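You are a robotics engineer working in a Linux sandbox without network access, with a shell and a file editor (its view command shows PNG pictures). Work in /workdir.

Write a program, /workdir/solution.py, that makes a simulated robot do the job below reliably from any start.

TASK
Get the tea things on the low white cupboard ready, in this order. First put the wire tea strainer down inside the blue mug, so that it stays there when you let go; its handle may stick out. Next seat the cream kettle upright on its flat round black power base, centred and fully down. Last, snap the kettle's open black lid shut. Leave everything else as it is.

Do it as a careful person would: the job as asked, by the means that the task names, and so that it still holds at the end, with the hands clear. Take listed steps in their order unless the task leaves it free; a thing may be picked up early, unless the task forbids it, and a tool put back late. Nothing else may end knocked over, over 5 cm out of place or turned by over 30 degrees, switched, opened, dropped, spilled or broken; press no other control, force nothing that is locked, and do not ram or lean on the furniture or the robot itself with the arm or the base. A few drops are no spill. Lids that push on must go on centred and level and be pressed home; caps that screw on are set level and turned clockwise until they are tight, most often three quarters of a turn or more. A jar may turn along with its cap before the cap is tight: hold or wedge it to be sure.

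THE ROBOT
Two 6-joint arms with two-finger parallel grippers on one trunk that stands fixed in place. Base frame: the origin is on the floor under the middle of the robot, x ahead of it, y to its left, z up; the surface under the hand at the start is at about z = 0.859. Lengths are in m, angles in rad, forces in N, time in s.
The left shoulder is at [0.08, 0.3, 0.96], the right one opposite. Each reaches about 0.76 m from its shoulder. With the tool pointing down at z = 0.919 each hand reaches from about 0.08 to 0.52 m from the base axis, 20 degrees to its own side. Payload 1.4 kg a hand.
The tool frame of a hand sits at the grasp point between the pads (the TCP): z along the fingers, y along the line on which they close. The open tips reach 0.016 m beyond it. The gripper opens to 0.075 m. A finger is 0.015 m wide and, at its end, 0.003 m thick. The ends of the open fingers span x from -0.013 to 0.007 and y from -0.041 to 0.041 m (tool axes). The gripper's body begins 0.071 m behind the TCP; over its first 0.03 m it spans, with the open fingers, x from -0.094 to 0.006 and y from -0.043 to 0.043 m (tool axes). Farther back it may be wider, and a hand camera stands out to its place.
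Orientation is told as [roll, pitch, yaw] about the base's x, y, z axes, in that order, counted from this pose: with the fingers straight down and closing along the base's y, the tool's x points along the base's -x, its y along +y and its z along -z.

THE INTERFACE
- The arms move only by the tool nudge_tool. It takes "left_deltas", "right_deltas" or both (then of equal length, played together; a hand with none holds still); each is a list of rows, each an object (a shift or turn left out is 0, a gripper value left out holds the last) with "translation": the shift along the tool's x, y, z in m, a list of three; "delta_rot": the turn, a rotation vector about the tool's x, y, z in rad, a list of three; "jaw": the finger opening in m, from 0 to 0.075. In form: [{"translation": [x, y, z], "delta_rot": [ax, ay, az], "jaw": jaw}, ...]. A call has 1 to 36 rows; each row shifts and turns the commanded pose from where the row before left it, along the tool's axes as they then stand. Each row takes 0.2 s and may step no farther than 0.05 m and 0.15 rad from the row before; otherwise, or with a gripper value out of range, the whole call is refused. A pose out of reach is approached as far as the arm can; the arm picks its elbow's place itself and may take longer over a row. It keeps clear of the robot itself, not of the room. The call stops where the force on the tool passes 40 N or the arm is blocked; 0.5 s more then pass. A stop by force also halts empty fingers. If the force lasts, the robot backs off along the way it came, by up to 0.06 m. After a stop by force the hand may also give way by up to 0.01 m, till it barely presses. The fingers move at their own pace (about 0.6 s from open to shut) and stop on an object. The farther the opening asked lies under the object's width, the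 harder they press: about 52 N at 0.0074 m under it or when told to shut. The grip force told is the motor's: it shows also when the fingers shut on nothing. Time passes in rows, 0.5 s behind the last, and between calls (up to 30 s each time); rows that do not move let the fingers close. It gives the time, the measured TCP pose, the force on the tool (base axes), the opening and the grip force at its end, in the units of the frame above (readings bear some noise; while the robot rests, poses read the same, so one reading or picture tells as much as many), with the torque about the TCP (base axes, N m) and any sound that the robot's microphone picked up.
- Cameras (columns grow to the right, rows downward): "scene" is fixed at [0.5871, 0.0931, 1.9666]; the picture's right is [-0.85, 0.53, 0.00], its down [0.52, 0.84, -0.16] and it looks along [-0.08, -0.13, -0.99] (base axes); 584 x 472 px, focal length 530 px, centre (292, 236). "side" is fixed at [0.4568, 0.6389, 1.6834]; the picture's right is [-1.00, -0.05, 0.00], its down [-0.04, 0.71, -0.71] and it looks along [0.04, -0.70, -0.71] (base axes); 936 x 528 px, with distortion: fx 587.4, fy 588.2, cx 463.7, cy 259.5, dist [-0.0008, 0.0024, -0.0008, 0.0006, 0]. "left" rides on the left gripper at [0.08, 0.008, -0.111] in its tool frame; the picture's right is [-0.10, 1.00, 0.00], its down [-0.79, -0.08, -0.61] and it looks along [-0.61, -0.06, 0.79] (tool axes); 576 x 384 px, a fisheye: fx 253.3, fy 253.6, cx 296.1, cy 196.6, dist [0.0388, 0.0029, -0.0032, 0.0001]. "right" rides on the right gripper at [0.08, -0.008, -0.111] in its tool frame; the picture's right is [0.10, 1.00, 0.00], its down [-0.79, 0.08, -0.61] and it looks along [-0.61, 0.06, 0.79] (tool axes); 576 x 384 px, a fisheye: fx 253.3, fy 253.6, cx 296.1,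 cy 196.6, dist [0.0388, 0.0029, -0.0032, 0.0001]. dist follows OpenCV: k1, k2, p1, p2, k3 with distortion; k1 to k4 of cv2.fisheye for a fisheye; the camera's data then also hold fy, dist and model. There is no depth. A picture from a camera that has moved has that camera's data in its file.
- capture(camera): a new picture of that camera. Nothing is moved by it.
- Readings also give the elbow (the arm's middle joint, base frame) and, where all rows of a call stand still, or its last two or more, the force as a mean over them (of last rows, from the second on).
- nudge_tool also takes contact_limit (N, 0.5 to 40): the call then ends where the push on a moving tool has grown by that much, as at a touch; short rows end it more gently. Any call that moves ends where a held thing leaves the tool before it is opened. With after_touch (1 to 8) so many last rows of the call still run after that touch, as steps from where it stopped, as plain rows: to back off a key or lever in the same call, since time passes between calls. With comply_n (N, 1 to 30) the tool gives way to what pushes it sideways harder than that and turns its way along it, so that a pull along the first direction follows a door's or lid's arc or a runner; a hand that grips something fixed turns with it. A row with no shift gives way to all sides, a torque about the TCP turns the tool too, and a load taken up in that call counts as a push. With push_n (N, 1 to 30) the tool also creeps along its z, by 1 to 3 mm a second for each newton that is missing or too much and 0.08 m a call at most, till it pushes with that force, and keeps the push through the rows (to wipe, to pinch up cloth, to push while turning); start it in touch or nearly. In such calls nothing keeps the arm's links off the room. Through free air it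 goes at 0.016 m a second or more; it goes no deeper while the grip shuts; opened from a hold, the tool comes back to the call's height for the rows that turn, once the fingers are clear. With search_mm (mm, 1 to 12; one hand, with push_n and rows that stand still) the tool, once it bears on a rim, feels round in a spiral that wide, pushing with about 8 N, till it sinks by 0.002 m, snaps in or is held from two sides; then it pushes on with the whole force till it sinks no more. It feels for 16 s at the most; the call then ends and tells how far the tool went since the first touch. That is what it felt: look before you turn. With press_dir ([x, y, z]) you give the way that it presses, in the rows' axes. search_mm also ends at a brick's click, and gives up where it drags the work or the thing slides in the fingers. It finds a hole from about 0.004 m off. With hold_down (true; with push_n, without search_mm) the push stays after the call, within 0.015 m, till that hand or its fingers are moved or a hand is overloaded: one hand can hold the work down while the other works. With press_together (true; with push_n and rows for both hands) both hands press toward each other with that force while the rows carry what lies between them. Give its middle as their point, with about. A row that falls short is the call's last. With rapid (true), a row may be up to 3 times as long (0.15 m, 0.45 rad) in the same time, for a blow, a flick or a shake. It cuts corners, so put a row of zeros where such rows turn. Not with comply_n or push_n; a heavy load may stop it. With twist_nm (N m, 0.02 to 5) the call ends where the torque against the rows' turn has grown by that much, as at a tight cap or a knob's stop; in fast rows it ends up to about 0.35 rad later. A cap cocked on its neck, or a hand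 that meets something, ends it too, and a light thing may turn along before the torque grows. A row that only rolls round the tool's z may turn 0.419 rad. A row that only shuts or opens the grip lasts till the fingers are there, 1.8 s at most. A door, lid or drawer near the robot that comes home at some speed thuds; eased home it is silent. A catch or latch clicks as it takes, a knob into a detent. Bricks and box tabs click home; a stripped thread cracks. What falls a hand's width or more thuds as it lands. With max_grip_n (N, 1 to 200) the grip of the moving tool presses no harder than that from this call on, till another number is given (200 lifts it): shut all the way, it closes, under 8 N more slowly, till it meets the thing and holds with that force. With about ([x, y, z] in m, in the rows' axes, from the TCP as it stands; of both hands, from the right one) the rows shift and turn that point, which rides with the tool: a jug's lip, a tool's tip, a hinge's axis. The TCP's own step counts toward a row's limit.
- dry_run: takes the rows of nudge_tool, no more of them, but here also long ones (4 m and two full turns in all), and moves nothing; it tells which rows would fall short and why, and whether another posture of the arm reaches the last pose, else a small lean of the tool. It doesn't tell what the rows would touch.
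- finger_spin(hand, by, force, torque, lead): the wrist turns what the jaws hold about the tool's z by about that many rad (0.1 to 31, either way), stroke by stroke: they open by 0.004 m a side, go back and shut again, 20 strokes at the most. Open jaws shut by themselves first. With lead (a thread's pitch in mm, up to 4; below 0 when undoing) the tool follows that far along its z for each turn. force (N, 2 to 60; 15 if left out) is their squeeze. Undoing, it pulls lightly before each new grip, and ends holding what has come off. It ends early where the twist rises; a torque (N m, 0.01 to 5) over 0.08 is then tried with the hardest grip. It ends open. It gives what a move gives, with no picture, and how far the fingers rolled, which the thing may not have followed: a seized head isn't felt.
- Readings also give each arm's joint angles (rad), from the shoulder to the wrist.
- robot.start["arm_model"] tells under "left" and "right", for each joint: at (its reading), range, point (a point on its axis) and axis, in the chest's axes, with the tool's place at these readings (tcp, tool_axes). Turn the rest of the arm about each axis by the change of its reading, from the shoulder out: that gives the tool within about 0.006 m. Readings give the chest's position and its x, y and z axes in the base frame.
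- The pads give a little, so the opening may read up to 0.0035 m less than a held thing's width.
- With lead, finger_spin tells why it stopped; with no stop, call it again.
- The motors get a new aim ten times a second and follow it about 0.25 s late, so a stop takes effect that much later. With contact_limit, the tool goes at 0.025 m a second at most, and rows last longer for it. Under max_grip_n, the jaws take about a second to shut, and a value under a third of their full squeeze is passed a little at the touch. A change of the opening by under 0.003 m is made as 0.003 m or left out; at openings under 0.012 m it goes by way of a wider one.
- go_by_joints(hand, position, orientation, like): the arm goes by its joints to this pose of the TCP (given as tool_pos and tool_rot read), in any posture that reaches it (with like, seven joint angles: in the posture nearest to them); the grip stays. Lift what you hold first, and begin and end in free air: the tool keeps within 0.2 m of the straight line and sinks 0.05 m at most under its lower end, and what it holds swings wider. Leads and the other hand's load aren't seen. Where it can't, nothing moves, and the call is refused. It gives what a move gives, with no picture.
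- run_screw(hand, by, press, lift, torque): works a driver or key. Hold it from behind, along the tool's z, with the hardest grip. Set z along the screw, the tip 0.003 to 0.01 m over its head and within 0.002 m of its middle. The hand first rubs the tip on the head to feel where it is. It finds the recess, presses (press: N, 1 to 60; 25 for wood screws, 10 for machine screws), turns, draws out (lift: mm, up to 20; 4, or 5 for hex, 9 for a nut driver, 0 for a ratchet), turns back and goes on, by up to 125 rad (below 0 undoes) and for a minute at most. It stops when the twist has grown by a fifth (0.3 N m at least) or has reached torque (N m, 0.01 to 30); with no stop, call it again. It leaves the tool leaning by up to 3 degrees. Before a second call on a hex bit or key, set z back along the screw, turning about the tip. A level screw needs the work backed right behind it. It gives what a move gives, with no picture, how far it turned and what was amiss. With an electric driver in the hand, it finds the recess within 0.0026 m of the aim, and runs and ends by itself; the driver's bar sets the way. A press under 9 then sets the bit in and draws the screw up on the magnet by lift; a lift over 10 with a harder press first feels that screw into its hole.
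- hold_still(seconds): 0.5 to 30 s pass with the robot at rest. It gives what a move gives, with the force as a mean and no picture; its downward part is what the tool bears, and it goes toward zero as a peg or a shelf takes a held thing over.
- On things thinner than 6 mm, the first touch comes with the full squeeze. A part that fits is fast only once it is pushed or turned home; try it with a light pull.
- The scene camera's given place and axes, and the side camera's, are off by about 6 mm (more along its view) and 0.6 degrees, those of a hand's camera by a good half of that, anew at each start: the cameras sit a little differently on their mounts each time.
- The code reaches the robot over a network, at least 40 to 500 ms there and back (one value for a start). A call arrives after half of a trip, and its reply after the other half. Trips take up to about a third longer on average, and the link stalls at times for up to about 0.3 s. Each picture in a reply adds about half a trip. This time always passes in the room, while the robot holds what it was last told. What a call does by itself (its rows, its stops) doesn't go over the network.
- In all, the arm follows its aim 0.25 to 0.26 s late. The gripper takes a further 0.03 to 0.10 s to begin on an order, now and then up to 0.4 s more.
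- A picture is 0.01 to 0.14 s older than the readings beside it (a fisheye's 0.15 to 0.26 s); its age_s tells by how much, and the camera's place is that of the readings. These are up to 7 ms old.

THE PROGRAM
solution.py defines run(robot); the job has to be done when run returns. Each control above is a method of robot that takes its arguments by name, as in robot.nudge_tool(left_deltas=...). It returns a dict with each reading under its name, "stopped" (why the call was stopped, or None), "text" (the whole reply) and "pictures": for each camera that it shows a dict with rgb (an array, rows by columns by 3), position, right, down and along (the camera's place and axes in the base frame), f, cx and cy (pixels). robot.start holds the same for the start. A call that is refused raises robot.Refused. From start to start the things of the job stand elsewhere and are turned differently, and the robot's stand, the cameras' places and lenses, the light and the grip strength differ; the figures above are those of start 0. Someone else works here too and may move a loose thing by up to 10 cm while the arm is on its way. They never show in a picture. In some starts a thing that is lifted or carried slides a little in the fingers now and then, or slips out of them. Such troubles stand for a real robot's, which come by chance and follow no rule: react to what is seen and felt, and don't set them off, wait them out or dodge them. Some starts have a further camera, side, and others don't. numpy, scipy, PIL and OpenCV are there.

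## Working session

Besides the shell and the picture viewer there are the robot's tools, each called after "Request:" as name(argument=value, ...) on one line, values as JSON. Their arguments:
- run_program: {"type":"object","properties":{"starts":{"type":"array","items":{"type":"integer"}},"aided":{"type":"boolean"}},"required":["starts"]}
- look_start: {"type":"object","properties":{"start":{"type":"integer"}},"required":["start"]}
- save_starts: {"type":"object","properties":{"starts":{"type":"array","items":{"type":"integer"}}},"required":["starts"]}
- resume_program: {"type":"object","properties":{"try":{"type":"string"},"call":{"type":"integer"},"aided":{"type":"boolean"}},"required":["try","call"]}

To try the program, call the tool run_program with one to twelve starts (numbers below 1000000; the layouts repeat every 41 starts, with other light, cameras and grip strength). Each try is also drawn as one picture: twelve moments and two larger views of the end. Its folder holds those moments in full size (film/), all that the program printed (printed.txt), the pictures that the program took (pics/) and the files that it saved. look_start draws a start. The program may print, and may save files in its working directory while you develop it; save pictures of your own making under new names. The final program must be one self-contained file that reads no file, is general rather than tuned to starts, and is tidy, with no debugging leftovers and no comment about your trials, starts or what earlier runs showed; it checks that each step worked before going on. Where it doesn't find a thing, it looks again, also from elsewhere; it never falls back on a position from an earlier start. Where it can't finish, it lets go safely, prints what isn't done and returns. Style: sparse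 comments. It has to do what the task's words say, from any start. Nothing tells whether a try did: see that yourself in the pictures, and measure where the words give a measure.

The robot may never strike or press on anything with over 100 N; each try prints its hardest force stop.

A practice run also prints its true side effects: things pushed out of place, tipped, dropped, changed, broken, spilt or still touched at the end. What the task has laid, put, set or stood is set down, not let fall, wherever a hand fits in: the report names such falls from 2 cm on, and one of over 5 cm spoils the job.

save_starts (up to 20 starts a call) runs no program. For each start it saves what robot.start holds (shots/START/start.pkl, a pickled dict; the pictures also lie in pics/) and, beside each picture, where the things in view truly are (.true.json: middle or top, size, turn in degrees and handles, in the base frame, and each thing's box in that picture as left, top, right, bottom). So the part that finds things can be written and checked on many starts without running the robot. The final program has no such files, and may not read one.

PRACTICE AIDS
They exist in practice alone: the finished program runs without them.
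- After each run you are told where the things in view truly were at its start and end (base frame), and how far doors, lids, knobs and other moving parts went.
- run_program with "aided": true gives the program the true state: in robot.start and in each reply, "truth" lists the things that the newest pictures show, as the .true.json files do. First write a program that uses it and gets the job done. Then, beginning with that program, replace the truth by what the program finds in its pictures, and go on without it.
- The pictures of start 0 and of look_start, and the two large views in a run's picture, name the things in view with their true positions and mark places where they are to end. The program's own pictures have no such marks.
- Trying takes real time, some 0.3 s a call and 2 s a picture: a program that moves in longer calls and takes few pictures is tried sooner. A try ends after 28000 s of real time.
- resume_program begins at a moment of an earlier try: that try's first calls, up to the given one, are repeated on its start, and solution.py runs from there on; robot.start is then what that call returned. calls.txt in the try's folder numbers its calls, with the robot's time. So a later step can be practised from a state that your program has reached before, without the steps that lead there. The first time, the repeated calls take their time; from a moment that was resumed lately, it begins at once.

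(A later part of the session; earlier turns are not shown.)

```bash
cd /workdir; cat src/e_sight.py src/f_body.py
```

```text
# ---------------------------------------------------------------- where everything is

THINGS = ("kettle", "mug", "base", "strainer", "blender")
BLOCKS = ("scene", "left joints", "right joints", "left mount", "right mount", "wobble") + THINGS
BLOCK = {name: slice(6 * i, 6 * i + 6) for i, name in enumerate(BLOCKS)}
DOUBT = {"scene": [0.005, 0.005, 0.009, 0.008, 0.008, 0.008],
         "joints": [0.012, 0.03, 0.04, 0.045, 0.03, 0.05],
         "mount": [0.003, 0.003, 0.005, 0.005, 0.005, 0.005],
         "wobble": [0.0012, 0.0012, 0.0012, 0.004, 0.004, 0.004],
         "kettle": [0.008, 0.008, 0.0004, 0.002, 0.002, 0.08],
         "mug": [0.008, 0.008, 0.0004, 0.002, 0.002, 0.2],
         "base": [0.008, 0.008, 0.002, 0.02, 0.02, 0.001],
         "strainer": [0.008, 0.008, 0.002, 0.04, 0.02, 0.08],
         "blender": [0.012, 0.012, 0.0004, 0.002, 0.002, 0.004]}
LYING = pose([0, 0, 0.033], turn(-0.235 * Y_AXIS))
OVERTURNED = pose([0, 0, 0.003], turn(np.pi * X_AXIS))
SEARCH_X, SEARCH_Y = (0.28, 0.86), (-0.56, 0.46)


def small_pose(v):
    return pose(v[..., :3], turn(v[..., 3:]))


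def pose_change(A, B):
    D = np.linalg.inv(A) @ B
    return np.concatenate([D[..., :3, 3], turn_of(D[..., :3, :3])], -1)


def yaw_of(T):
    return np.arctan2(T[1, 0], T[0, 0])


def tilt_of(T):
    return np.arccos(np.clip(T[2, 2], -1, 1))


class Sight:
    """One Kalman filter over the cameras' mounts, the joints' offsets and the poses of the things."""

    def __init__(self):
        self.rng = np.random.default_rng(0)
        self.value = {name: np.zeros(6) if "joints" in name else np.eye(4) for name in BLOCKS if name not in THINGS}
        self.cov = np.diag(np.concatenate([DOUBT[name.split()[-1]] for name in BLOCKS]) ** 2)
        self.holder = {}
        self.joints, self.jaw = {}, {}
        self.lid = LID_OPEN

    def read(self, reply):
        for hand in SIDE:
            self.joints[hand] = inverse(hand, read_pose(reply, hand))[0]
            self.jaw[hand] = reply[hand + "_gripper_width"]

    def posture(self, hand):
        return self.joints[hand] + self.value[hand + " joints"]

    def tool(self, hand):
        return forward(hand, self.posture(hand))[0]

    def where(self, name):
        return self.tool(self.holder[name]) @ self.value[name] if name in self.holder else self.value[name]

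    def loosen(self, name, doubt, pivot=(0, 0, 0)):
        link = np.eye(6)
        link[:3, 3:] = np.cross(pivot, np.eye(3)).T
        self.cov[BLOCK[name], BLOCK[name]] += link @ np.diag(np.square(doubt)) @ link.T

    def put(self, name, T, doubt=None, holder=None):
        self.value[name] = T
        self.holder.pop(name, None)
        if holder:
            self.holder[name] = holder
        self.cov[BLOCK[name]], self.cov[:, BLOCK[name]] = 0, 0
        self.loosen(name, DOUBT[name] if doubt is None else doubt)

    def forget(self, name):
        self.value.pop(name, None)
        self.holder.pop(name, None)

    def frames(self, camera, picture, x):
        """Poses of the camera, the tools and the things for changes x of the state."""
        def block(name):
            return self.value[name] @ small_pose(x[..., BLOCK[name]])

        poses = {h: forward(h, self.posture(h) + x[..., BLOCK[h + " joints"]])[0] for h in SIDE}
        if camera in SIDE:
            poses[camera] = poses[camera] @ block("wobble")
            mount = np.linalg.inv(forward(camera, self.joints[camera])[0]) @ picture.pose
            poses["camera"] = poses[camera] @ mount @ block(camera + " mount")
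        else:
            poses["camera"] = picture.pose @ block("scene")
        for name in THINGS:
            if name in self.value:
                poses[name] = poses[self.holder[name]] @ block(name) if name in self.holder else block(name)
        return poses

    def now(self, camera, picture):
        return self.frames(camera, picture, np.zeros(len(self.cov)))

    def mask_robot(self, camera, picture):
        poses = self.now(camera, picture)
        seen_from = np.linalg.inv(poses["camera"])
        for hand in SIDE:
            if hand == camera:
                for hull in gripper_hulls(self.jaw[hand]):
                    picture.cover(place(seen_from @ poses[hand], hull), 4)
            else:
                centres, radii = robot_balls(hand, self.posture(hand), self.jaw[hand])
                picture.cover_balls(place(seen_from, centres), radii + 0.002)

    def in_view(self, picture, poses, name):
        """The part of a thing's outline that nothing hides, and what share of it that is."""
        T, eye = poses[name], poses["camera"][:3, 3]
        table = outline(name, spot(np.linalg.inv(T), eye), self.lid)
        points = place(T, table[:, :3])
        keep = picture.free[picture.cell(picture.pixels(place(np.linalg.inv(poses["camera"]), points)))] > 0
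        far = np.linalg.norm(eye - points, axis=1, keepdims=True)
        rays = points[:, None] + ((eye - points) / far)[:, None] * np.minimum(np.arange(0.012, 0.42, 0.011), far)[..., None]
        for part in ("kettle", "kettle handle", "kettle lid", "mug", "blender"):
            owner = part.split()[0]
            if owner not in poses or name in SIDE or (part == "kettle lid" and self.lid < 1) or (owner == name != "kettle"):
                continue
            gap = from_part(part, (rays - poses[owner][:3, 3]) @ poses[owner][:3, :3]).min(1)
            keep &= gap > (-0.007 if owner == name else 0.001)
        return table[keep], keep.mean()

    def agreement(self, picture, poses, name):
        """Share of the visible outline that lies on edges, and the share that is visible."""
        table, share = self.in_view(picture, poses, name)
        if len(table) < 8:
            return 0.0, 0.0
        uv, normal = picture.project(np.linalg.inv(poses["camera"]) @ poses[name], table)
        offset, clear = picture.nearest_edges(uv, normal, table[:, 9], 2)
        return float(np.mean(clear * (np.abs(offset) < (1.8 if picture.fisheye else 1.2)))), share

    def rough_fit(self, camera, picture, names):
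        """The change of state that brings the outlines near to the edges, by sampling."""
        poses = self.now(camera, picture)
        tables = {name: self.in_view(picture, poses, name)[0] for name in names}
        tables = {name: table[::1 + len(table) // 70] for name, table in tables.items() if len(table) >= 8}
        values, vectors = np.linalg.eigh(self.cov)
        root = vectors * np.sqrt(np.maximum(values, 0))
        best = np.zeros((1, len(root)))
        for width, spread, count in ((1.2, 6, 1500), (0.5, 4, 900), (0.25, 2, 700), (0.12, 1, 500)) if tables else ():
            draws = best[self.rng.integers(len(best), size=count)] + width * self.rng.normal(size=(count, len(root))) @ root.T
            draws = np.vstack([best, draws, np.zeros(len(root))])
            poses = self.frames(camera, picture, draws)
            seen_from = np.linalg.inv(poses["camera"])
            merit = sum(len(t) * picture.support(seen_from @ poses[name], t, spread) for name, t in tables.items())
            best = draws[np.argsort(-merit)[:8]]
        return best[0]

    def fit(self, camera, picture, names, x):
        """Iterated Kalman update from the change x; gives the new change and covariance."""
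        n = len(x)
        prior = np.linalg.inv(self.cov + 1e-12 * np.eye(n))
        information = prior
        for reach in (5, 4, 3, 3, 2, 2) if picture.fisheye else (3, 3, 2, 2, 1.5):
            probes = self.frames(camera, picture, x + 1e-5 * np.vstack([np.zeros(n), np.eye(n)]))
            poses = {name: T[0] for name, T in probes.items()}
            information, pull = prior.copy(), -prior @ x
            for name in names:
                table = self.in_view(picture, poses, name)[0]
                if len(table) < 8:
                    continue
                seen = np.linalg.inv(probes["camera"]) @ probes[name]
                link = pose_change(seen[0], seen[1:]).T / 1e-5
                uv, normal = picture.project(seen[0], table)
                offset, clear = picture.nearest_edges(uv, normal, table[:, 9], reach)
                weight = clear / (1 + (2.5 * offset / reach) ** 2)
                nudged = picture.pixels(place(seen[0] @ small_pose(1e-5 * np.eye(6)), table[:, :3]))
                J = ((nudged - uv) * normal).sum(-1).T / 1e-5
                H = J.T @ (J * weight[:, None])
                # The shapes are known to about half a millimetre, however many points agree.
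                trust = np.linalg.inv(np.eye(6) + H @ np.diag(np.square([4e-4] * 3 + [3e-3] * 3)))
                information += link.T @ trust @ H @ link
                pull += link.T @ trust @ J.T @ (weight * offset)
            x = x + np.linalg.solve(information, pull)
        cov = np.linalg.inv(information)
        return x, (cov + cov.T) / 2

    def update(self, camera, picture, names):
        """Takes in a picture; tells for each thing how well it agrees and how much of it is in view."""
        names = [name for name in names if name in self.value or name in SIDE]
        fits = []
        for start in (np.zeros(len(self.cov)), self.rough_fit(camera, picture, names)):
            x, cov = self.fit(camera, picture, names, start)
            poses = self.frames(camera, picture, x)
            verdict = {name: self.agreement(picture, poses, name) for name in names}
            surprise = x @ np.linalg.solve(self.cov + 1e-12 * np.eye(len(x)), x)
            fits.append((sum(good * share for good, share in verdict.values()) - 0.002 * surprise, x, cov, verdict))
        _, x, self.cov, verdict = max(fits, key=lambda f: f[0])
        for name in self.value:
            change = x[BLOCK[name]]
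            self.value[name] = self.value[name] + change if "joints" in name else self.value[name] @ small_pose(change)
        self.put("wobble", np.eye(4))
        return verdict

    def search(self, camera, picture, name, lie=np.eye(4), near=None, radius=0.13):
        """Best pose of a thing that rests on the cupboard as lie, anywhere or near a place."""
        poses = self.now(camera, picture)
        seen_from, eye = np.linalg.inv(poses["camera"]), poses["camera"][:3, 3]
        step, cell = 0.008, 0.2
        turns = [0.0] if name in ("base", "blender") else np.arange(-np.pi, np.pi, np.pi / 18)
        xs, ys = (SEARCH_X, SEARCH_Y) if near is None else [(c - radius, c + radius) for c in near[:2]]
        found = []
        for x0 in np.arange(*xs, cell):
            for y0 in np.arange(*ys, cell):
                grid = np.mgrid[x0:min(x0 + cell, xs[1]):step, y0:min(y0 + cell, ys[1]):step, 0:1].reshape(3, -1).T
                for yaw in turns:
                    T = standing(0, 0, yaw) @ lie
                    table = outline(name, spot(np.linalg.inv(shifted(T, grid.mean(0))), eye), self.lid)
                    merit = picture.support(seen_from @ shifted(T, grid), table[::1 + len(table) // 45], 3)
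                    found.append((merit.max(), shifted(T, grid[merit.argmax()])))
        found.sort(key=lambda f: -f[0])
        best, tried = (0.0, None), []
        for _, T in found:
            if any(np.abs(pose_change(T, other) / ([0.03] * 3 + [0.5] * 3)).max() < 1 for other in tried):
                continue
            tried.append(T)
            for width, spread in ((1.0, 2), (0.4, 1), (0.15, 1)):
                table = self.in_view(picture, {**poses, name: T}, name)[0]
                if len(table) < 8:
                    break
                d = self.rng.normal(size=(200, 3)) * width * [0.005, 0.005, 0.09 * (len(turns) > 1)]
                draws = pose(T[:3, 3] + d * [1, 1, 0], turn(d[:, 2:] * UP) @ T[:3, :3])
                T = draws[picture.support(seen_from @ draws, table, spread).argmax()]
            good, share = self.agreement(picture, {**poses, name: T}, name)
            best = max(best, (good * share + 0.25 * (1 - share), T), key=lambda b: b[0])
            if len(tried) >= 8:
                break
        return best


# ---------------------------------------------------------------- moving and looking

SLACK = np.array([0.0025, 0.007, 0.006, 0.005, 0.005, 0.005])
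STIFFNESS = np.array([80.0, 80.0, 75.0, 20.0, 10.0, 10.0])
OPEN = 0.075
HOME = {hand: pose([0.3, 0.42 * side, 1.12], tool_axes(0.3 * side, 0.9)) for hand, side in SIDE.items()}


class Trouble(Exception):
    pass


def other(hand):
    return "left" if hand == "right" else "right"


def line_of_postures(hand, poses, step=0.01, angle=0.05):
    return inverse(hand, np.concatenate([between(A, B, step, angle) for A, B in zip(poses, poses[1:])]))


class Body:
    """Moves the arms to true poses, allowing for the offsets, the sag and the friction of the joints."""

    def __init__(self, robot):
        self.robot, self.sight, self.room = robot, Sight(), Room()
        self.rng = np.random.default_rng(1)
        self.aim = {hand: read_pose(robot.start, hand) for hand in SIDE}
        self.way = {hand: np.zeros(6) for hand in SIDE}
        self.load = dict.fromkeys(SIDE)
        self.weight, self.centre = 0.0, np.zeros(3)
        self.take(robot.start)

    def take(self, reply):
        self.reply = reply
        self.sight.read(reply)

    def tool(self, hand):
        return self.sight.tool(hand)

    def sag(self, hand, q):
        """How far each joint gives for a newton of the load."""
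        heights = spot(forward(hand, q + 1e-4 * np.eye(7, 6))[0], self.centre)[:, 2]
        return (heights[:6] - heights[6]) / 1e-4 / STIFFNESS

    def follow(self, hand, postures, jaw=None, step=0.03, angle=0.1, weight=None, batch=36, **options):
        """Goes through the postures; tells why it stopped early, if it did."""
        sight = self.sight
        before = q = sight.joints[hand]
        way = self.way[hand]
        lag = inverse(hand, self.aim[hand])[0] - q - SLACK * way - self.weight * self.sag(hand, q)
        self.weight = self.weight if weight is None else weight
        aims = []
        for wanted in postures - sight.value[hand + " joints"]:
            way = np.where(np.abs(wanted - q) > 7e-4, np.sign(wanted - q), way)
            aims.append(np.clip(wanted + lag + SLACK * way + self.weight * self.sag(hand, wanted), Q_LOW, Q_HIGH))
            q = wanted
        poses, path = forward(hand, np.array(aims))[0], [self.aim[hand]]
        for i, T in enumerate(poses):
            if i + 1 == len(poses) or len(between(path[-1], poses[i + 1], step, angle)) > 1:
                path += list(between(path[-1], T, step, angle))
        rows = rows_along(path[0], path[1:])
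        if jaw is not None:
            rows[0]["jaw"] = jaw
        for i in range(0, len(rows), batch):
            self.take(self.robot.nudge_tool(**{hand + "_deltas": rows[i:i + batch]}, **options))
            if self.reply["stopped"] or "out of reach" in self.reply["text"]:
                self.aim[hand], self.way[hand] = read_pose(self.reply, hand), np.zeros(6)
                return self.reply["stopped"] or "out of reach"
        stuck = (np.abs(sight.joints[hand] - before) < 4e-4) & (np.abs(q - before) > 7e-4)
        self.aim[hand], self.way[hand] = path[-1], np.where(stuck, 0.4 * way, way)
        return None

    def slide(self, hand, *poses, step=0.015, angle=0.06, **options):
        postures, margin = line_of_postures(hand, [self.tool(hand), *poses])
        if margin.min() < -0.03:
            raise Trouble(f"the {hand} hand can't go straight to {poses[-1][:3, 3].round(3)}")
        return self.follow(hand, postures, step=step, angle=angle, **options)

    def settle(self, hand, T, within=0.001, point=(0, 0, 0), tries=6):
        """Corrects until a point that rides with the tool is where the pose T puts it."""
        for attempt in range(tries + 1):
            now = self.tool(hand)
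            miss = np.linalg.norm(spot(now, point) - spot(T, point))
            if attempt == tries or (miss < within and np.linalg.norm(pose_change(now, T)[3:]) < 0.01 + 4 * within):
                break
            if self.slide(hand, T):
                break
        return miss

    def grip(self, hand, jaw, **options):
        self.take(self.robot.nudge_tool(**{hand + "_deltas": [{"jaw": jaw}]}, **options))
        return self.sight.jaw[hand]

    def furnish(self, hand):
        """Brings the room up to date for moves of this hand."""
        sight, room = self.sight, self.room
        room.things = {name: sight.where(name) for name in THINGS if name in sight.value and sight.holder.get(name) != hand}
        if "blender" in room.things:
            room.wall = room.things["blender"][0, 3] + CUPBOARD_BACK
        room.lid_open = sight.lid > 0.3
        T, (shoulder, elbow, knuckle, wrist, _) = forward(other(hand), sight.posture(other(hand)))
        room.extra = [(shoulder, elbow, 0.05), (elbow, knuckle, 0.05), (wrist, T[:3, 3], 0.1)]
        return room

    def travel(self, hand, T, jaw=None, want=0.03, step=0.04, angle=0.13):
        room, width = self.furnish(hand), max(self.sight.jaw[hand], jaw or 0)
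        goal, margin = inverse(hand, T)
        path = None if margin < -0.01 else find_way(lambda q: room.clearance(hand, q, width, self.load[hand]),
                                                    self.sight.posture(hand), goal, self.rng, want)
        if path is None:
            raise Trouble(f"no free way for the {hand} hand")
        stopped = self.follow(hand, path, jaw, step, angle)
        if stopped:
            raise Trouble(f"the {hand} hand was stopped: {stopped}")

    def picture(self, camera):
        if camera in SIDE:
            self.take(self.robot.hold_still(seconds=0.5))
        picture = Picture(self.robot.capture(camera=camera)["pictures"][camera])
        self.sight.mask_robot(camera, picture)
        return picture
```

```bash
cd /workdir; cat dev/devlib.py dev/exp2.py dev/exp4.py dev/build.sh dev/pr.sh dev/vs.py dev/common.py dev/load.py
```

```text
import pickle,sys,time
sys.path.insert(0,'/workdir/dev')
from common import things_to_truth
np.set_printoptions(precision=4,suppress=True,linewidth=200)
def true_pose(tr,n):
    T=standing(*tr[n]); return T@pose([0.045,0,0],np.eye(3))@LYING if n=='strainer' else T
COUNT=[0]
def draw(sight,camera,pic,k=1.0,tag=''):
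    im=cv2.resize((255*(pic.data['rgb']/255.)**0.7).astype('u1'),None,fx=k,fy=k,interpolation=cv2.INTER_CUBIC); poses=sight.now(camera,pic)
    for n in THINGS:
        if n not in poses: continue
        t=sight.in_view(pic,poses,n)[0]
        if len(t)<2: continue
        uv,nn=pic.project(np.linalg.inv(poses['camera'])@poses[n],t); d,q=pic.nearest_edges(uv,nn,t[:,9],2)
        for u,dd,qq in zip(uv,d,q): cv2.circle(im,tuple(np.round((u+0.5)*k-0.5).astype(int)),1,(0,255,0) if qq>0.3 and abs(dd)<1.3 else (255,0,0),-1)
    im=im[::-1,::-1].copy() if pic.fisheye else im
    COUNT[0]+=1; cv2.putText(im,f'{COUNT[0]} {tag}',(5,20),0,0.6,(255,255,0),2); cv2.imwrite(f'v{COUNT[0]:02d}.jpg',im[...,::-1])
def look(B,camera,tag='',names=THINGS):
    p=B.picture(camera); v=B.sight.update(camera,p,list(names)+([camera] if camera in SIDE and B.sight.jaw[camera]>0.073 else []))
    draw(B.sight,camera,p,1.0,tag); print(COUNT[0],tag,' '.join(f'{n[:3]}{g:.2f}/{s:.1f}' for n,(g,s) in v.items())); return v
def tell(B,*names,camera='scene'):
    th=B.robot.capture(camera=camera)['truth']
    for t in th:
        if t['name'] in names and 'top' not in t: print('   TRUE',t['name'],t.get('centre'),'yaw',t.get('yaw'),'tilt',t.get('tilt'),t.get('foot_top_z'),t.get('now'))
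def begin(robot):
    tr,_=things_to_truth(robot.start['truth']); B=Body(robot); S=B.sight
    for n in tr: S.put(n,true_pose(tr,n))
    for h in SIDE:
        B.slide(h,shifted(B.tool(h),[0,0,0.07]),step=0.03); B.travel(h,HOME[h])
    p=B.picture('scene')
    for n in THINGS: S.put(n,S.search('scene',p,n,LYING if n=='strainer' else np.eye(4),near=true_pose(tr,n)[:3,3],radius=0.04)[1])
    look(B,'scene')
    return B,S
_take=Body.take
def _tk(self,r):
    _take(self,r)
    extra=[l for l in r.get('text','').split('\n') if l and not l.startswith(('t:','left_','right_','chest','truth','stops so far','left joints','right joints'))]
    if r.get('stopped') or extra: print('  !!',r.get('stopped'),' | '.join(extra)[:420])
Body.take=_tk
def pad(): print('\n'*1500)
def run(robot):
    B,S=begin(robot); h='left'; LOG=[]
    look(B,h)
    back=lambda T,d: T@pose([0,0,-d],np.eye(3))
    tipz,dip=0.122,0.55
    def grasp():
        K=S.where('kettle'); R=K[:3,:3]@tool_axes(np.pi,dip)
        r=np.interp(tipz,[0.08,0.19],[0.0726,0.0594])
        return pose(spot(K,[r-0.001,0,tipz])-R@[-0.008,0,0.016],R)
    B.travel(h,back(grasp(),0.13)); look(B,h,'pre')
    B.slide(h,back(grasp(),0.08)); B.settle(h,back(grasp(),0.08)); look(B,h,'pre2')
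    B.slide(h,back(grasp(),0.003)); B.settle(h,grasp(),tries=2)
    print('jaw',B.grip(h,0.0),B.reply['left_grip_force'],B.reply['left_force'],S.joints[h]); S.loosen('kettle',[0.002]*3+[0.01]*3); look(B,h,'gripped'); tell(B,'kettle')
    S.put('kettle',np.linalg.inv(B.tool(h))@S.where('kettle'),[0.002]*3+[0.01]*3,h)
    K0=S.where('kettle'); K0=standing(*K0[:2,3],yaw_of(K0)); G0=S.value['kettle']; B.centre=spot(G0,[0.005,0,0.08])
    def state(tag):
        S.loosen('kettle',[0.001]*3+[0.02,0.06,0.02],(0.11,0,0.16)); S.loosen(h+' joints',[0.003,0.006,0.006,0.006,0.005,0.005]); look(B,h,tag)
        d=pose_change(B.aim[h],read_pose(B.reply,h)); lag=inverse(h,B.aim[h])[0]-S.joints[h]
        print('  ',B.reply['left_force'],S.jaw[h],'est',S.where('kettle')[:3,3],np.degrees(tilt_of(S.where('kettle'))).round(1),'slip',pose_change(G0,S.value['kettle']).round(3),'lag',(lag*1e3).round(0),'W',(lag/B.sag(h,S.joints[h]))[1:].round(1),f'err {np.linalg.norm(d[:3]):.3f} {np.linalg.norm(d[3:]):.2f}'); tell(B,'kettle')
    def to(K,**kw): return B.slide(h,K@np.linalg.inv(S.value['kettle']),batch=2,**kw)
    for dz,w in ((0.005,4),(0.015,8),(0.03,9),(0.03,9),(0.03,9)):
        to(shifted(K0,[0,0,dz]),weight=w); state(f'lift {dz} {w}')
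    for n in (1,2,3):
        B.take(robot.nudge_tool(left_deltas=[{}]*n)); print('zero',n,B.reply['stopped'])
    Kb=S.where('base'); K1=standing(*Kb[:2,3],yaw_of(K0)-0.1)
    for k in (0.25,0.5,0.75,1,1,1):
        K=standing(*(K0[:2,3]*(1-k)+k*K1[:2,3]),yaw_of(K0)-0.1*k)
        if to(shifted(K,[0,0,0.038])): break
        state(f'carry {k}')
    for n in (1,2,3,4,6):
        B.take(robot.nudge_tool(left_deltas=[{}]*n)); print('zero',n,B.reply['stopped'])
        if B.reply['stopped']: break
    pad()
def run(robot):
    B=Body(robot); S=B.sight; h='left'
    K0=standing(0.5505,0.068,np.pi); T0=B.tool(h); G=np.linalg.inv(T0)@K0; B.centre=spot(G,[0.005,0,0.08])
    def state(tag):
        M=read_pose(B.reply,h); d=pose_change(B.aim[h],M); lag=inverse(h,B.aim[h])[0]-S.joints[h]; K=M@G
        print(tag,B.reply['left_force'],S.jaw[h],'K',K[:3,3].round(3),np.degrees(tilt_of(K)).round(1),'lag',(lag*1e3).round(0),f'err {np.linalg.norm(d[:3]):.3f} {np.linalg.norm(d[3:]):.2f}')
    def to(K,**kw):
        r=B.slide(h,K@np.linalg.inv(G),step=0.045,angle=0.14,**kw)
        if r: B.weight=0
        return r
    def go(v,n,**kw):
        A=B.aim[h]; P=[shifted(A,np.array(v)*(i+1)) for i in range(n)]; t=B.reply['t']
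        r=robot.nudge_tool(left_deltas=rows_along(A,P),**kw); _take(B,r); B.aim[h]=P[-1]
        state(f"   {v} x{n} {kw} dt{r['t']-t:.1f} {(r['stopped'] or '')[11:16]}")
        if r['stopped']: B.aim[h]=read_pose(r,h); B.way[h]*=0; B.weight=0
        return r['stopped']
    tests=[[([0,0,0],1,{}),([0,0,0],4,{}),([0,0,0.002],1,{}),([0,0,-0.002],1,{}),([0,0,-0.002],4,{})],
           [([0,0.01,0],1,{}),([0,-0.01,0],1,{}),([0,0.01,0],4,{}),([0,-0.04,0],1,{})],
           [([0,0,-0.002],4,dict(rapid=True)),([0,0,0.002],8,dict(rapid=True))],
           [([0,0,-0.002],4,dict(comply_n=30)),([0,0,0.002],8,dict(comply_n=30))],
           [([0,0,-0.002],4,dict(contact_limit=40)),([0,0,0.002],8,dict(contact_limit=40))]]
    for test in tests:
        to(shifted(K0,[0,0,0.02]),weight=12.5); state('lift')
        for v,n,kw in test:
            if go(v,n,**kw): break
        to(K0,weight=0); to(K0); to(K0); state('down')
    pad()
#!/bin/bash
# usage: build.sh [experiment file]
cd /workdir
if [ -n "$1" ]; then cat src/[a-y]_*.py dev/devlib.py "$1" > solution.py; else python - <<'P'
import glob
open('/workdir/solution.py','w').write('\n\n'.join(open(f).read().strip('\n')+'\n' for f in sorted(glob.glob('/workdir/src/[a-z]_*.py'))))
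P
fi
python -m py_compile solution.py
#!/bin/bash
for d in /workdir/runs/$1*; do echo "== $d"; grep -v '^$' $d/printed.txt | sed -E "${2:-s/ mug0.*//}" | cut -c1-${3:-260}; done
import sys,glob,cv2,numpy as np
d=sorted(glob.glob('/workdir/runs/'+sys.argv[1]+'*'))[-1]; fs=sorted(glob.glob(d+'/v*.jpg'),key=lambda f:int(f.split('/v')[-1][:-4]))
if len(sys.argv)>2: fs=[f'{d}/v{int(k):02d}.jpg' for k in sys.argv[2:]]
ims=[cv2.imread(f) for f in fs]; ims=[cv2.resize(i,(int(i.shape[1]*384/i.shape[0]),384),interpolation=cv2.INTER_AREA) if i.shape[0]!=384 else i for i in ims]
nc=3 if len(ims)>4 else 2; H=384;W=max(i.shape[1] for i in ims); M=np.zeros((-(-len(ims)//nc)*H,nc*W,3),'u1')
for k,i in enumerate(ims): M[k//nc*H:k//nc*H+i.shape[0],k%nc*W:k%nc*W+i.shape[1]]=i
cv2.imwrite('/tmp/m1.png',M)
import json,glob,pickle,os
import numpy as np
np.set_printoptions(precision=4,suppress=True,linewidth=200)
def load_start(s): return pickle.load(open(f'/workdir/shots/{s}/start.pkl','rb'))
def things_to_truth(things):
    T={}
    for t in things: T.setdefault(t['name']+('_top' if 'top' in t else ''),t)
    o={}
    d=lambda a: np.array([np.cos(a),np.sin(a)])
    if 'kettle' in T:
        y=np.radians(T['kettle']['yaw']); c=np.array(T['kettle']['centre'][:2]); o['kettle']=np.r_[c-0.0315*d(y),y]
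    if 'mug' in T:
        y=np.radians(T['mug']['yaw']); o['mug']=np.r_[np.array(T['mug']['centre'][:2])-0.0185*d(y),y]
    if 'mug_top' in T: o['mug']=np.r_[T['mug_top']['top'][:2],np.radians(T['mug_top']['yaw'])]
    if 'kettle base' in T: o['base']=np.r_[T['kettle base']['centre'][:2],np.radians(T['kettle base']['yaw'])]
    if 'tea strainer' in T:
        y=np.radians(T['tea strainer']['yaw']); o['strainer']=np.r_[np.array(T['tea strainer']['centre'][:2]),y]
    if 'blender' in T: o['blender']=np.r_[T['blender']['centre'][:2],0]
    return o,T
def truth(s):
    th=[]
    for f in sorted(glob.glob(f'/workdir/shots/{s}/pics/*.true.json')): th+=json.load(open(f))['things']
    return things_to_truth(th)[0]
import sys,time; sys.path[:0]=['/workdir/dev']
from common import *
for _f in sorted(glob.glob('/workdir/src/[a-y]_*.py')): exec(compile(open(_f).read(),_f,'exec'))
def draw(sight,camera,pic,k=1.5,names=None):
    im=cv2.resize((255*(pic.data['rgb']/255.)**0.7).astype('u1'),None,fx=k,fy=k,interpolation=cv2.INTER_CUBIC); poses=sight.now(camera,pic)
    for n in names or THINGS:
        if n not in poses: continue
        t=sight.in_view(pic,poses,n)[0]
        if len(t)<2: continue
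        uv,nn=pic.project(np.linalg.inv(poses['camera'])@poses[n],t); d,q=pic.nearest_edges(uv,nn,t[:,9],2)
        for u,dd,qq in zip(uv,d,q): cv2.circle(im,tuple(np.round((u+0.5)*k-0.5).astype(int)),1,(0,255,0) if qq>0.3 and abs(dd)<1.3 else (255,0,0),-1)
    return im[::-1,::-1].copy() if pic.fisheye else im
def sheet(ims,nc,out='/tmp/m1.png'):
    H=max(i.shape[0] for i in ims);W=max(i.shape[1] for i in ims); M=np.zeros((-(-len(ims)//nc)*H,nc*W,3),'u1')
    for k,i in enumerate(ims): M[k//nc*H:k//nc*H+i.shape[0],k%nc*W:k%nc*W+i.shape[1]]=i
    cv2.imwrite(out,M[...,::-1])
def true_pose(tr,n):
    T=standing(*tr[n]); return T@pose([0.045,0,0],np.eye(3))@LYING if n=='strainer' else T
```

```bash
cd /workdir; ls runs; cat runs/012_start7/calls.txt | cut -c1-220 | head -60; dev/pr.sh 012 | head -80
```

```text
003_start0
004_start2
004_start3
005_start2
006_start2
007_start2
008_start2
009_start2
010_start2
011_start2
012_start7
013_start7
014_start7
015_start2
1 1.3 s nudge_tool
2 3.6 s nudge_tool
3 5.3 s nudge_tool
4 7.7 s nudge_tool
5 8.1 s capture
6 9.6 s capture
7 12.0 s hold_still
8 12.4 s capture
9 16.6 s nudge_tool
10 18.0 s hold_still
11 18.4 s capture
12 21.1 s nudge_tool
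13 22.2 s nudge_tool
14 23.3 s nudge_tool
15 24.5 s nudge_tool
16 25.8 s hold_still
17 26.2 s capture
18 29.6 s nudge_tool
19 30.7 s nudge_tool
20 31.8 s nudge_tool
21 33.4 s nudge_tool
22 34.7 s hold_still
23 35.1 s capture
24 36.2 s capture
25 37.8 s nudge_tool
26 38.9 s nudge_tool
27 40.3 s hold_still
28 40.6 s capture
29 41.8 s capture
30 43.3 s nudge_tool
31 44.6 s nudge_tool
32 46.0 s hold_still
33 46.3 s capture
34 47.5 s capture
35 49.0 s nudge_tool
36 50.4 s nudge_tool
37 51.8 s hold_still
38 52.1 s capture
39 53.3 s capture
40 54.8 s nudge_tool
41 56.4 s nudge_tool
42 57.9 s hold_still
43 58.2 s capture
44 59.8 s capture
45 61.3 s nudge_tool
46 62.3 s nudge_tool
47 63.7 s hold_still
48 64.1 s capture
49 65.5 s capture
50 66.8 s nudge_tool
51 68.1 s nudge_tool
52 69.5 s nudge_tool
53 70.8 s nudge_tool
54 72.2 s nudge_tool
55 73.4 s nudge_tool
56 74.7 s nudge_tool
57 75.8 s nudge_tool
58 77.2 s hold_still
59 77.5 s capture
60 78.7 s capture
== /workdir/runs/012_start7
1  ket0.86/0.8
2  ket0.81/0.7
3 pre ket0.95/0.9
4 pre2 ket0.91/0.8
jaw 0.0198 51.7 [-0.5, -0.2, 0.8] [-0.6693  0.1888  1.8753  0.1631  0.5669 -0.4006]
5 gripped ket0.90/0.5
   TRUE kettle [0.519, 0.068, 0.958] yaw -179.0 tilt 0 [0.86, 1.056] None
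6 lift 0.005 4 ket0.92/0.5
solution.py:977: RuntimeWarning: divide by zero encountered in divide
  print('  ',B.reply['left_force'],S.jaw[h],'est',S.where('kettle')[:3,3],np.degrees(tilt_of(S.where('kettle'))).round(1),'slip',pose_change(G0,S.value['kettle']).round(3),'lag',(lag*1e3).round(0),'W',(lag/B.sag(h,S.joints[h]))[1:].round(1),f'err {np.linalg.no
   [-0.2, 0.9, -6.9] 0.0198 est [0.5564 0.0645 0.8606] 0.2 slip [-0.002  0.     0.001  0.002  0.011  0.002] lag [ -4. -32. -37. -41.  34.  10.] W [  5.    5.7   4.6   4.5 -51.1] err 0.039 0.11
   TRUE kettle [0.517, 0.068, 0.958] yaw -179.0 tilt 0 [0.86, 1.056] None
7 lift 0.015 8 ket0.96/0.5
   [0.3, -0.1, -11.9] 0.0198 est [0.5487 0.0696 0.8641] 2.7 slip [ 0.    -0.    -0.001  0.     0.001  0.001] lag [   1.  -67.  -54. -113.   51.   15.] W [  10.7    8.4   13.2    6.5 -140. ] err 0.076 0.23
   TRUE kettle [0.512, 0.071, 0.963] yaw -179.0 tilt 3 [0.858, 1.067] None
8 lift 0.03 9 ket0.96/0.4
   [0.9, 0.0, -13.3] 0.0198 est [0.5384 0.0755 0.8677] 4.9 slip [ 0.001 -0.    -0.001  0.001 -0.002  0.002] lag [   1.  -83.  -70. -184.   76.   10.] W [  13.5   10.9   22.1    9.5 -616.8] err 0.104 0.34
   TRUE kettle [0.506, 0.075, 0.967] yaw -180.0 tilt 5 [0.858, 1.076] None
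  !! stopped in row 1 (left hand): the arm was blocked; the commanded pose is now the measured one stopped in row 1 (left hand): the arm was blocked; the commanded pose is now the measured one
9 lift 0.03 9 ket0.88/0.6
   [-1.5, -0.2, -1.5] 0.0198 est [0.538 0.067 0.863] 2.1 slip [-0.016  0.004  0.01   0.016  0.098 -0.015] lag [-0. -1. -0.  1.  1.  1.] W [  0.1   0.   -0.1   0.1 -61.6] err 0.000 0.00
   TRUE kettle [0.502, 0.069, 0.96] yaw 178.0 tilt 1 [0.859, 1.061] None
10 lift 0.03 9 ket0.87/0.6
   [-5.2, 3.1, -9.7] 0.0198 est [0.5451 0.0638 0.864 ] 2.5 slip [-0.017  0.005  0.01   0.02   0.105 -0.019] lag [  6. -11. -43.   9.  26.  -4.] W [ 1.8  7.  -1.2  3.2 98.9] err 0.023 0.06
   TRUE kettle [0.51, 0.066, 0.962] yaw 180.0 tilt 2 [0.859, 1.065] None
zero 1 None
zero 2 None
zero 3 None
11 carry 0.25 ket0.92/0.5
   [-0.9, -0.1, -10.9] 0.0198 est [0.5627 0.1138 0.8711] 8.1 slip [-0.003  0.005  0.001  0.022  0.023 -0.019] lag [ 10. -33. -62. -47.  27.  21.] W [   5.1    9.5    5.5    5.2 -156.3] err 0.052 0.14
   TRUE kettle [0.536, 0.119, 0.973] yaw 178.0 tilt 9 [0.858, 1.087] None
  !! stopped in row 2 (left hand): the arm was blocked; the commanded pose is now the measured one stopped in row 2 (left hand): the arm was blocked; the commanded pose is now the measured one
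zero 1 None
zero 2 None
zero 3 None
zero 4 None
zero 6 None
```

```bash
cd /workdir; dev/pr.sh 013 | head -60; dev/pr.sh 014 | head -60; dev/pr.sh 015 | head -60
```

```text
== /workdir/runs/013_start7
solution.py:964: RuntimeWarning: divide by zero encountered in divide
  print(tag,B.reply['left_force'],B.reply['left_wrist_torque'],S.jaw[h],'K',K[:3,3],np.degrees(tilt_of(K)).round(1),'lag',(lag*1e3).round(0),'W',(lag/B.sag(h,S.joints[h]+1e-9))[1:5].round(1),f'err {np.linalg.norm(d[:3]):.3f} {np.linalg.norm(d[3:]):.2f}',f"t{B.
lift 14 [-1.4, 2.6, -15.0] [-0.23, 0.52, -0.08] 0.0198 K [0.5661 0.0718 0.9445] 6.3 lag [   6.  -29.  -67. -122.   53.  -20.] W [ 4.5 10.5 10.8  7.4] err 0.068 0.24 t42.0
   TRUE kettle [0.519, 0.074, 1.034] yaw -178.0 tilt 5 [0.926, 1.141] None
  !! stopped in row 2 (left hand): the arm was blocked; the commanded pose is now the measured one stopped in row 2 (left hand): the arm was blocked; the commanded pose is now the measured one
   TRUE kettle [0.498, 0.069, 0.963] yaw 178.0 tilt 3 [0.858, 1.068] None
down [-3.1, -1.4, -0.4] [0.12, 0.4, -0.03] 0.02 K [0.5527 0.0711 0.8585] 1.1 lag [ -0.  -8.  24. -17.   0.  -7.] W [ 1.3 -4.1  1.6  0. ] err 0.004 0.01 t46.0
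down [-7.4, 6.6, -4.6] [0.26, 0.33, -0.13] 0.0198 K [0.5516 0.0687 0.859 ] 0.5 lag [ -5.  -9.  -3.  21. -19. -43.] W [ 1.5  0.4 -2.  -2.6] err 0.007 0.04 t48.1
lift 17 [0.8, 1.9, -15.3] [-0.14, 0.57, -0.07] 0.0198 K [0.5766 0.0703 0.9625] 10.6 lag [   2.  -42. -106.  -72.   25.  -35.] W [ 6.5 16.4  6.1  3.8] err 0.081 0.25 t50.0
   TRUE kettle [0.525, 0.073, 1.052] yaw -176.0 tilt 11 [0.931, 1.173] None
fix [-5.8, 5.1, -15.6] [-0.02, 0.57, 0.0] 0.0198 K [0.5465 0.077  0.8877] 1.7 lag [  2. -30. -85. -91.  33. -19.] W [ 4.8 14.   9.   4.2] err 0.069 0.22 t52.0
  !! stopped in row 1 (left hand): the arm was blocked; the commanded pose is now the measured one stopped in row 1 (left hand): the arm was blocked; the commanded pose is now the measured one
   TRUE kettle [0.503, 0.067, 0.96] yaw 178.0 tilt 1 [0.859, 1.06] None
down [3.4, -3.8, 0.7] [0.07, 0.92, -0.04] 0.02 K [0.5519 0.07   0.8586] 1.1 lag [ -1.  -5.  20. -13.   2. -10.] W [ 0.8 -3.2  1.2  0.3] err 0.004 0.01 t55.2
down [-0.8, 1.2, -3.8] [0.28, 0.4, -0.06] 0.0198 K [0.552  0.0695 0.8594] 0.3 lag [  2. -27.   6.  11. -17. -37.] W [ 4.2 -0.9 -1.  -2.2] err 0.008 0.05 t57.5
== /workdir/runs/014_start7
lift [-1.4, 3.6, -15.8] 0.0198 K [0.56  0.073 0.921] 4.3 lag [   4.  -29.  -64. -125.   56.  -17.] err 0.068 0.24
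   [0, 0, 0] x1 {} dt1.1  [0.4, 1.1, -13.3] 0.0198 K [0.557 0.076 0.917] 3.5 lag [   5.  -29.  -65. -141.   53.  -16.] err 0.072 0.25
   [0, 0, 0] x4 {} dt1.6  [-0.6, 1.9, -13.5] 0.0198 K [0.557 0.076 0.917] 3.5 lag [   5.  -29.  -64. -142.   53.  -16.] err 0.071 0.25
   [0, 0, 0.002] x1 {} dt1.2  [-0.7, 2.1, -13.2] 0.0198 K [0.556 0.076 0.918] 3.4 lag [   7.  -29.  -65. -144.   52.  -17.] err 0.072 0.26
   [0, 0, -0.002] x1 {} dt1.5 row 1 [-0.3, 0.8, -5.8] 0.0202 K [0.509 0.091 0.86 ] 7.9 lag [   7.  -55.  -88. -284.  113.  -11.] err 0.122 0.45
down [4.9, -5.2, -2.1] 0.0198 K [0.553 0.07  0.861] 0.6 lag [  1. -34.  27.  20. -37. -27.] err 0.010 0.04
lift [0.2, 1.2, -17.1] 0.0198 K [0.565 0.067 0.927] 6.8 lag [  2. -35. -83. -46.  19. -40.] err 0.062 0.19
   [0, 0.01, 0] x1 {} dt1.1  [7.5, -6.9, -7.3] 0.0198 K [0.566 0.072 0.938] 7.9 lag [ 15. -32. -62. -56.   3. -31.] err 0.053 0.17
   [0, -0.01, 0] x1 {} dt1.1  [-5.5, 5.1, -15.0] 0.0198 K [0.564 0.07  0.938] 7.7 lag [  4. -10. -87. -52.  10. -40.] err 0.055 0.18
   [0, 0.01, 0] x4 {} dt2.2 row 4 [-1.6, -0.2, -7.0] 0.02 K [0.503 0.125 0.858] 6.6 lag [  19.  -60. -109. -236.   43.  -14.] err 0.123 0.42
down [4.7, -2.8, -6.7] 0.0198 K [0.553 0.068 0.861] 0.4 lag [-21. -42.  39.  20. -30. -49.] err 0.018 0.06
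  !! stopped in row 4 (left hand): the arm was blocked; the commanded pose is now the measured one stopped in row 4 (left hand): the arm was blocked; the commanded pose is now the measured one
lift [-0.2, 0.4, -6.0] 0.0202 K [0.509 0.084 0.857] 5.9 lag [0. 0. 0. 0. 0. 0.] err 0.000 0.00
   [0, 0, -0.002] x4 {'rapid': True} dt1.7  [-1.1, -0.2, -4.4] 0.0198 K [0.518 0.079 0.861] 3.9 lag [-1.  1. 18. 14. -6.  2.] err 0.011 0.03
   [0, 0, 0.002] x8 {'rapid': True} dt2.5  [-0.7, 1.4, -12.2] 0.0198 K [0.516 0.079 0.862] 4.4 lag [  1.  -7. -25.  56.  -4.   1.] err 0.007 0.03
down [-1.4, 2.4, -7.4] 0.0198 K [0.551 0.069 0.861] 0.4 lag [ -4. -17.  25. -34.   9. -24.] err 0.003 0.04
  !! stopped in row 4 (left hand): the arm was blocked; the commanded pose is now the measured one stopped in row 4 (left hand): the arm was blocked; the commanded pose is now the measured one
lift [0.1, 0.8, -6.8] 0.0203 K [0.523 0.097 0.859] 4.7 lag [0. 0. 0. 0. 0. 0.] err 0.000 0.00
   [0, 0, -0.002] x4 {'comply_n': 30} dt1.7  [0.0, -0.5, -6.7] 0.0198 K [0.529 0.092 0.859] 3.5 lag [-1. -1. 18.  3.  2.  1.] err 0.009 0.02
   [0, 0, 0.002] x8 {'comply_n': 30} dt2.5  [-1.2, 0.8, -12.1] 0.0198 K [0.527 0.093 0.86 ] 4.0 lag [  1. -12. -21.  44.   0.   3.] err 0.008 0.01
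  !! stopped in row 1 (left hand): the arm was blocked; the commanded pose is now the measured one stopped in row 1 (left hand): the arm was blocked; the commanded pose is now the measured one
down [0.7, -0.2, 0.5] 0.0198 K [0.545 0.068 0.856] 1.8 lag [0. 0. 0. 0. 0. 0.] err 0.000 0.00
lift [-3.0, 1.6, -15.4] 0.0198 K [0.542 0.084 0.877] 1.7 lag [  -3.  -71.  -91. -169.   78.    7.] err 0.105 0.34
   [0, 0, -0.002] x4 {'contact_limit': 40} dt2.2 row 4 [-3.2, 0.3, -1.4] 0.02 K [0.515 0.089 0.851] 6.9 lag [   1.  -77.  -72. -274.  115.   14.] err 0.121 0.43
down [-4.0, 3.1, -1.6] 0.0198 K [0.549 0.074 0.858] 1.4 lag [ -4.  -1.  -8. -29. -45. -60.] err 0.017 0.10
== /workdir/runs/015_start2
1  ket0.76/0.7
touch 2 dt1.0 err 0.027 rot 0.06 [-34. -15.  14.   2. -38. -25.] [0.6024 0.3901 0.8479] [6.9, 6.1, -1.3] 
step 1 dt0.9 err 0.036 rot 0.09 [-44. -15.  15.   2. -62. -36.] [0.6023 0.3901 0.8481] [5.4, 7.7, -1.3] 
step 1 dt0.8 err 0.046 rot 0.12 [-56. -15.  15.   5. -82. -44.] [0.6022 0.3901 0.8482] [5.0, 8.8, -1.0] 
step 1 dt0.9 err 0.056 rot 0.15 [ -67.  -15.   16.    6. -103.  -53.] [0.6022 0.3901 0.8489] [3.1, 10.9, -0.8] 
step 1 dt0.9 err 0.065 rot 0.18 [ -75.  -12.   17.    7. -128.  -59.] [0.6026 0.3892 0.8506] [1.4, 13.2, -0.2] 
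step 1 dt0.8 err 0.075 rot 0.21 [ -85.  -11.   15.   11. -149.  -68.] [0.6026 0.3885 0.8513] [0.1, 13.3, -1.1] 
step 1 dt0.8 err 0.084 rot 0.24 [ -94.   -8.   15.   11. -171.  -75.] [0.6029 0.3873 0.8532] [2.4, 15.6, 0.8] 
step 1 dt0.9 err 0.092 rot 0.27 [-102.   -5.   18.    8. -194.  -78.] [0.6037 0.3855 0.856 ] [0.1, 16.9, 0.5] 
step 1 dt0.8 err 0.101 rot 0.30 [-114.   -5.   17.    8. -210.  -89.] [0.6035 0.385  0.8564] [0.9, 17.4, 1.5] 
step 1 dt0.9 err 0.105 rot 0.33 [-112.    7.   19.    9. -240.  -78.] [0.6063 0.3783 0.8642] [0.0, 16.5, 3.7] 
step 1 dt0.9 err 0.114 rot 0.35 [-123.    7.   17.   13. -252.  -89.] [0.6067 0.3769 0.8644] [1.6, 19.0, 2.6] 
step 1 dt0.8 err 0.123 rot 0.37 [-136.    9.   12.   17. -264.  -99.] [0.6066 0.376  0.8647] [0.6, 21.1, 1.0] 
step 1 dt0.9 err 0.133 rot 0.39 [-148.   10.    7.   22. -281. -108.] [0.6065 0.3756 0.865 ] [2.6, 22.9, -0.4] 
step 1 dt0.8 err 0.142 rot 0.42 [-158.    8.    3.   27. -302. -115.] [0.6065 0.375  0.8646] [-3.9, 23.6, 0.3] 
step 1 dt1.4 err 0.161 rot 0.51 [-167.   11.   -3.   34. -386. -146.] [0.6039 0.3842 0.8684] [-6.9, 0.4, 2.6] row 1 (left hand): the arm was blocked 
unload 4 dt1.4 err 0.001 rot 0.01 [-5.  1.  2. -3. 15.  5.] [0.6043 0.3847 0.8685] [-0.4, 0.9, 0.1] 
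load 3 dt1.3 err 0.022 rot 0.07 [-25.  13.  -5.  36. -32.  -5.] [0.6081 0.3272 0.8799] [-0.3, 3.2, 0.9] 
small 0 1 dt0.8 err 0.020 rot 0.06 [-24.  13.  -3.  34. -26.  -4.] [0.6086 0.3255 0.8799] [-0.7, 3.3, 1.2] 
small 0.002 1 dt0.9 err 0.020 rot 0.06 [-26.  16.  -4.  33. -11.   0.] [0.6091 0.3224 0.8803] [3.2, 2.4, 0.9] 
small -0.002 1 dt0.9 err 0.017 rot 0.05 [-22.  15.   0.  28.  -1.   4.] [0.61   0.3203 0.8803] [1.0, 1.8, 0.7] 
small -0.002 1 dt0.8 err 0.016 rot 0.05 [-18.  14.   3.  26.  -3.   7.] [0.6101 0.3203 0.8802] [1.0, 2.7, -0.2] 
small 0.002 1 dt0.9 err 0.017 rot 0.05 [-21.  15.   2.  27.   2.   4.] [0.6102 0.3198 0.8803] [0.8, 1.8, 0.4] 
small -0.01 1 dt0.8 err 0.014 rot 0.05 [-7. 15.  6. 18.  7. 15.] [0.6105 0.3206 0.8805] [0.9, 0.0, 1.0] 
unload 4 dt1.4 err 0.006 rot 0.06 [ -7.  17. -15.   7.  59.  17.] [0.6107 0.3147 0.882 ] [-4.1, 0.9, -1.1] 
there and back 24 dt5.5 err 0.014 rot 0.08 [  4.   5.  10. -11.  66.  32.] [0.6142 0.3068 0.8821] [3.8, -1.5, 1.4] 
unload 4 dt1.4 err 0.009 rot 0.07 [ -6.  20. -13.   1.  72.  18.] [0.6146 0.2984 0.8848] [-5.9, 1.2, -1.6] 
there and stay 13 dt3.3 err 0.017 rot 0.08 [-14.  65. -46.  19.  67.  11.] [0.6129 0.1651 0.899 ] [-4.9, 4.5, -0.5] 
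unload 4 dt1.4 err 0.006 rot 0.06 [-14.  45. -48.  16.  69.   7.] [0.6091 0.1645 0.9036] [3.1, 0.5, -1.3] 
brisk 3 dt1.2 err 0.038 rot 0.11 [ -14.  125. -103.   79.   62.   -7.] [0.6116 0.0316 0.9366] [-4.2, 3.4, 1.9] 
zero 1 dt0.9 err 0.025 rot 0.08 [-13. 101. -91.  47.  63.  -7.] [0.6067 0.0341 0.9233] [-5.6, 5.1, 0.5] 
zero 8 dt2.3 err 0.025 rot 0.08 [-13. 104. -97.  49.  63.  -7.] [0.6066 0.0341 0.9233] [-4.8, 4.8, -0.8] 
unload 4 dt1.4 err 0.008 rot 0.06 [-14.  49. -62.  37.  63.  -8.] [0.6003 0.039  0.9255] [4.9, -2.5, -2.3] 
 3 dt1.3 err 0.015 rot 0.07 [  -6.  133. -195.  100.   58.   -1.] [0.599  0.0636 0.9366] [9.1, -7.7, 2.2] 
 3 dt1.0 err 0.019 rot 0.08 [ -9.  34. -93. 122.  60.  -4.] [0.5985 0.0664 0.9959] [-7.1, 3.2, -1.9] 
```

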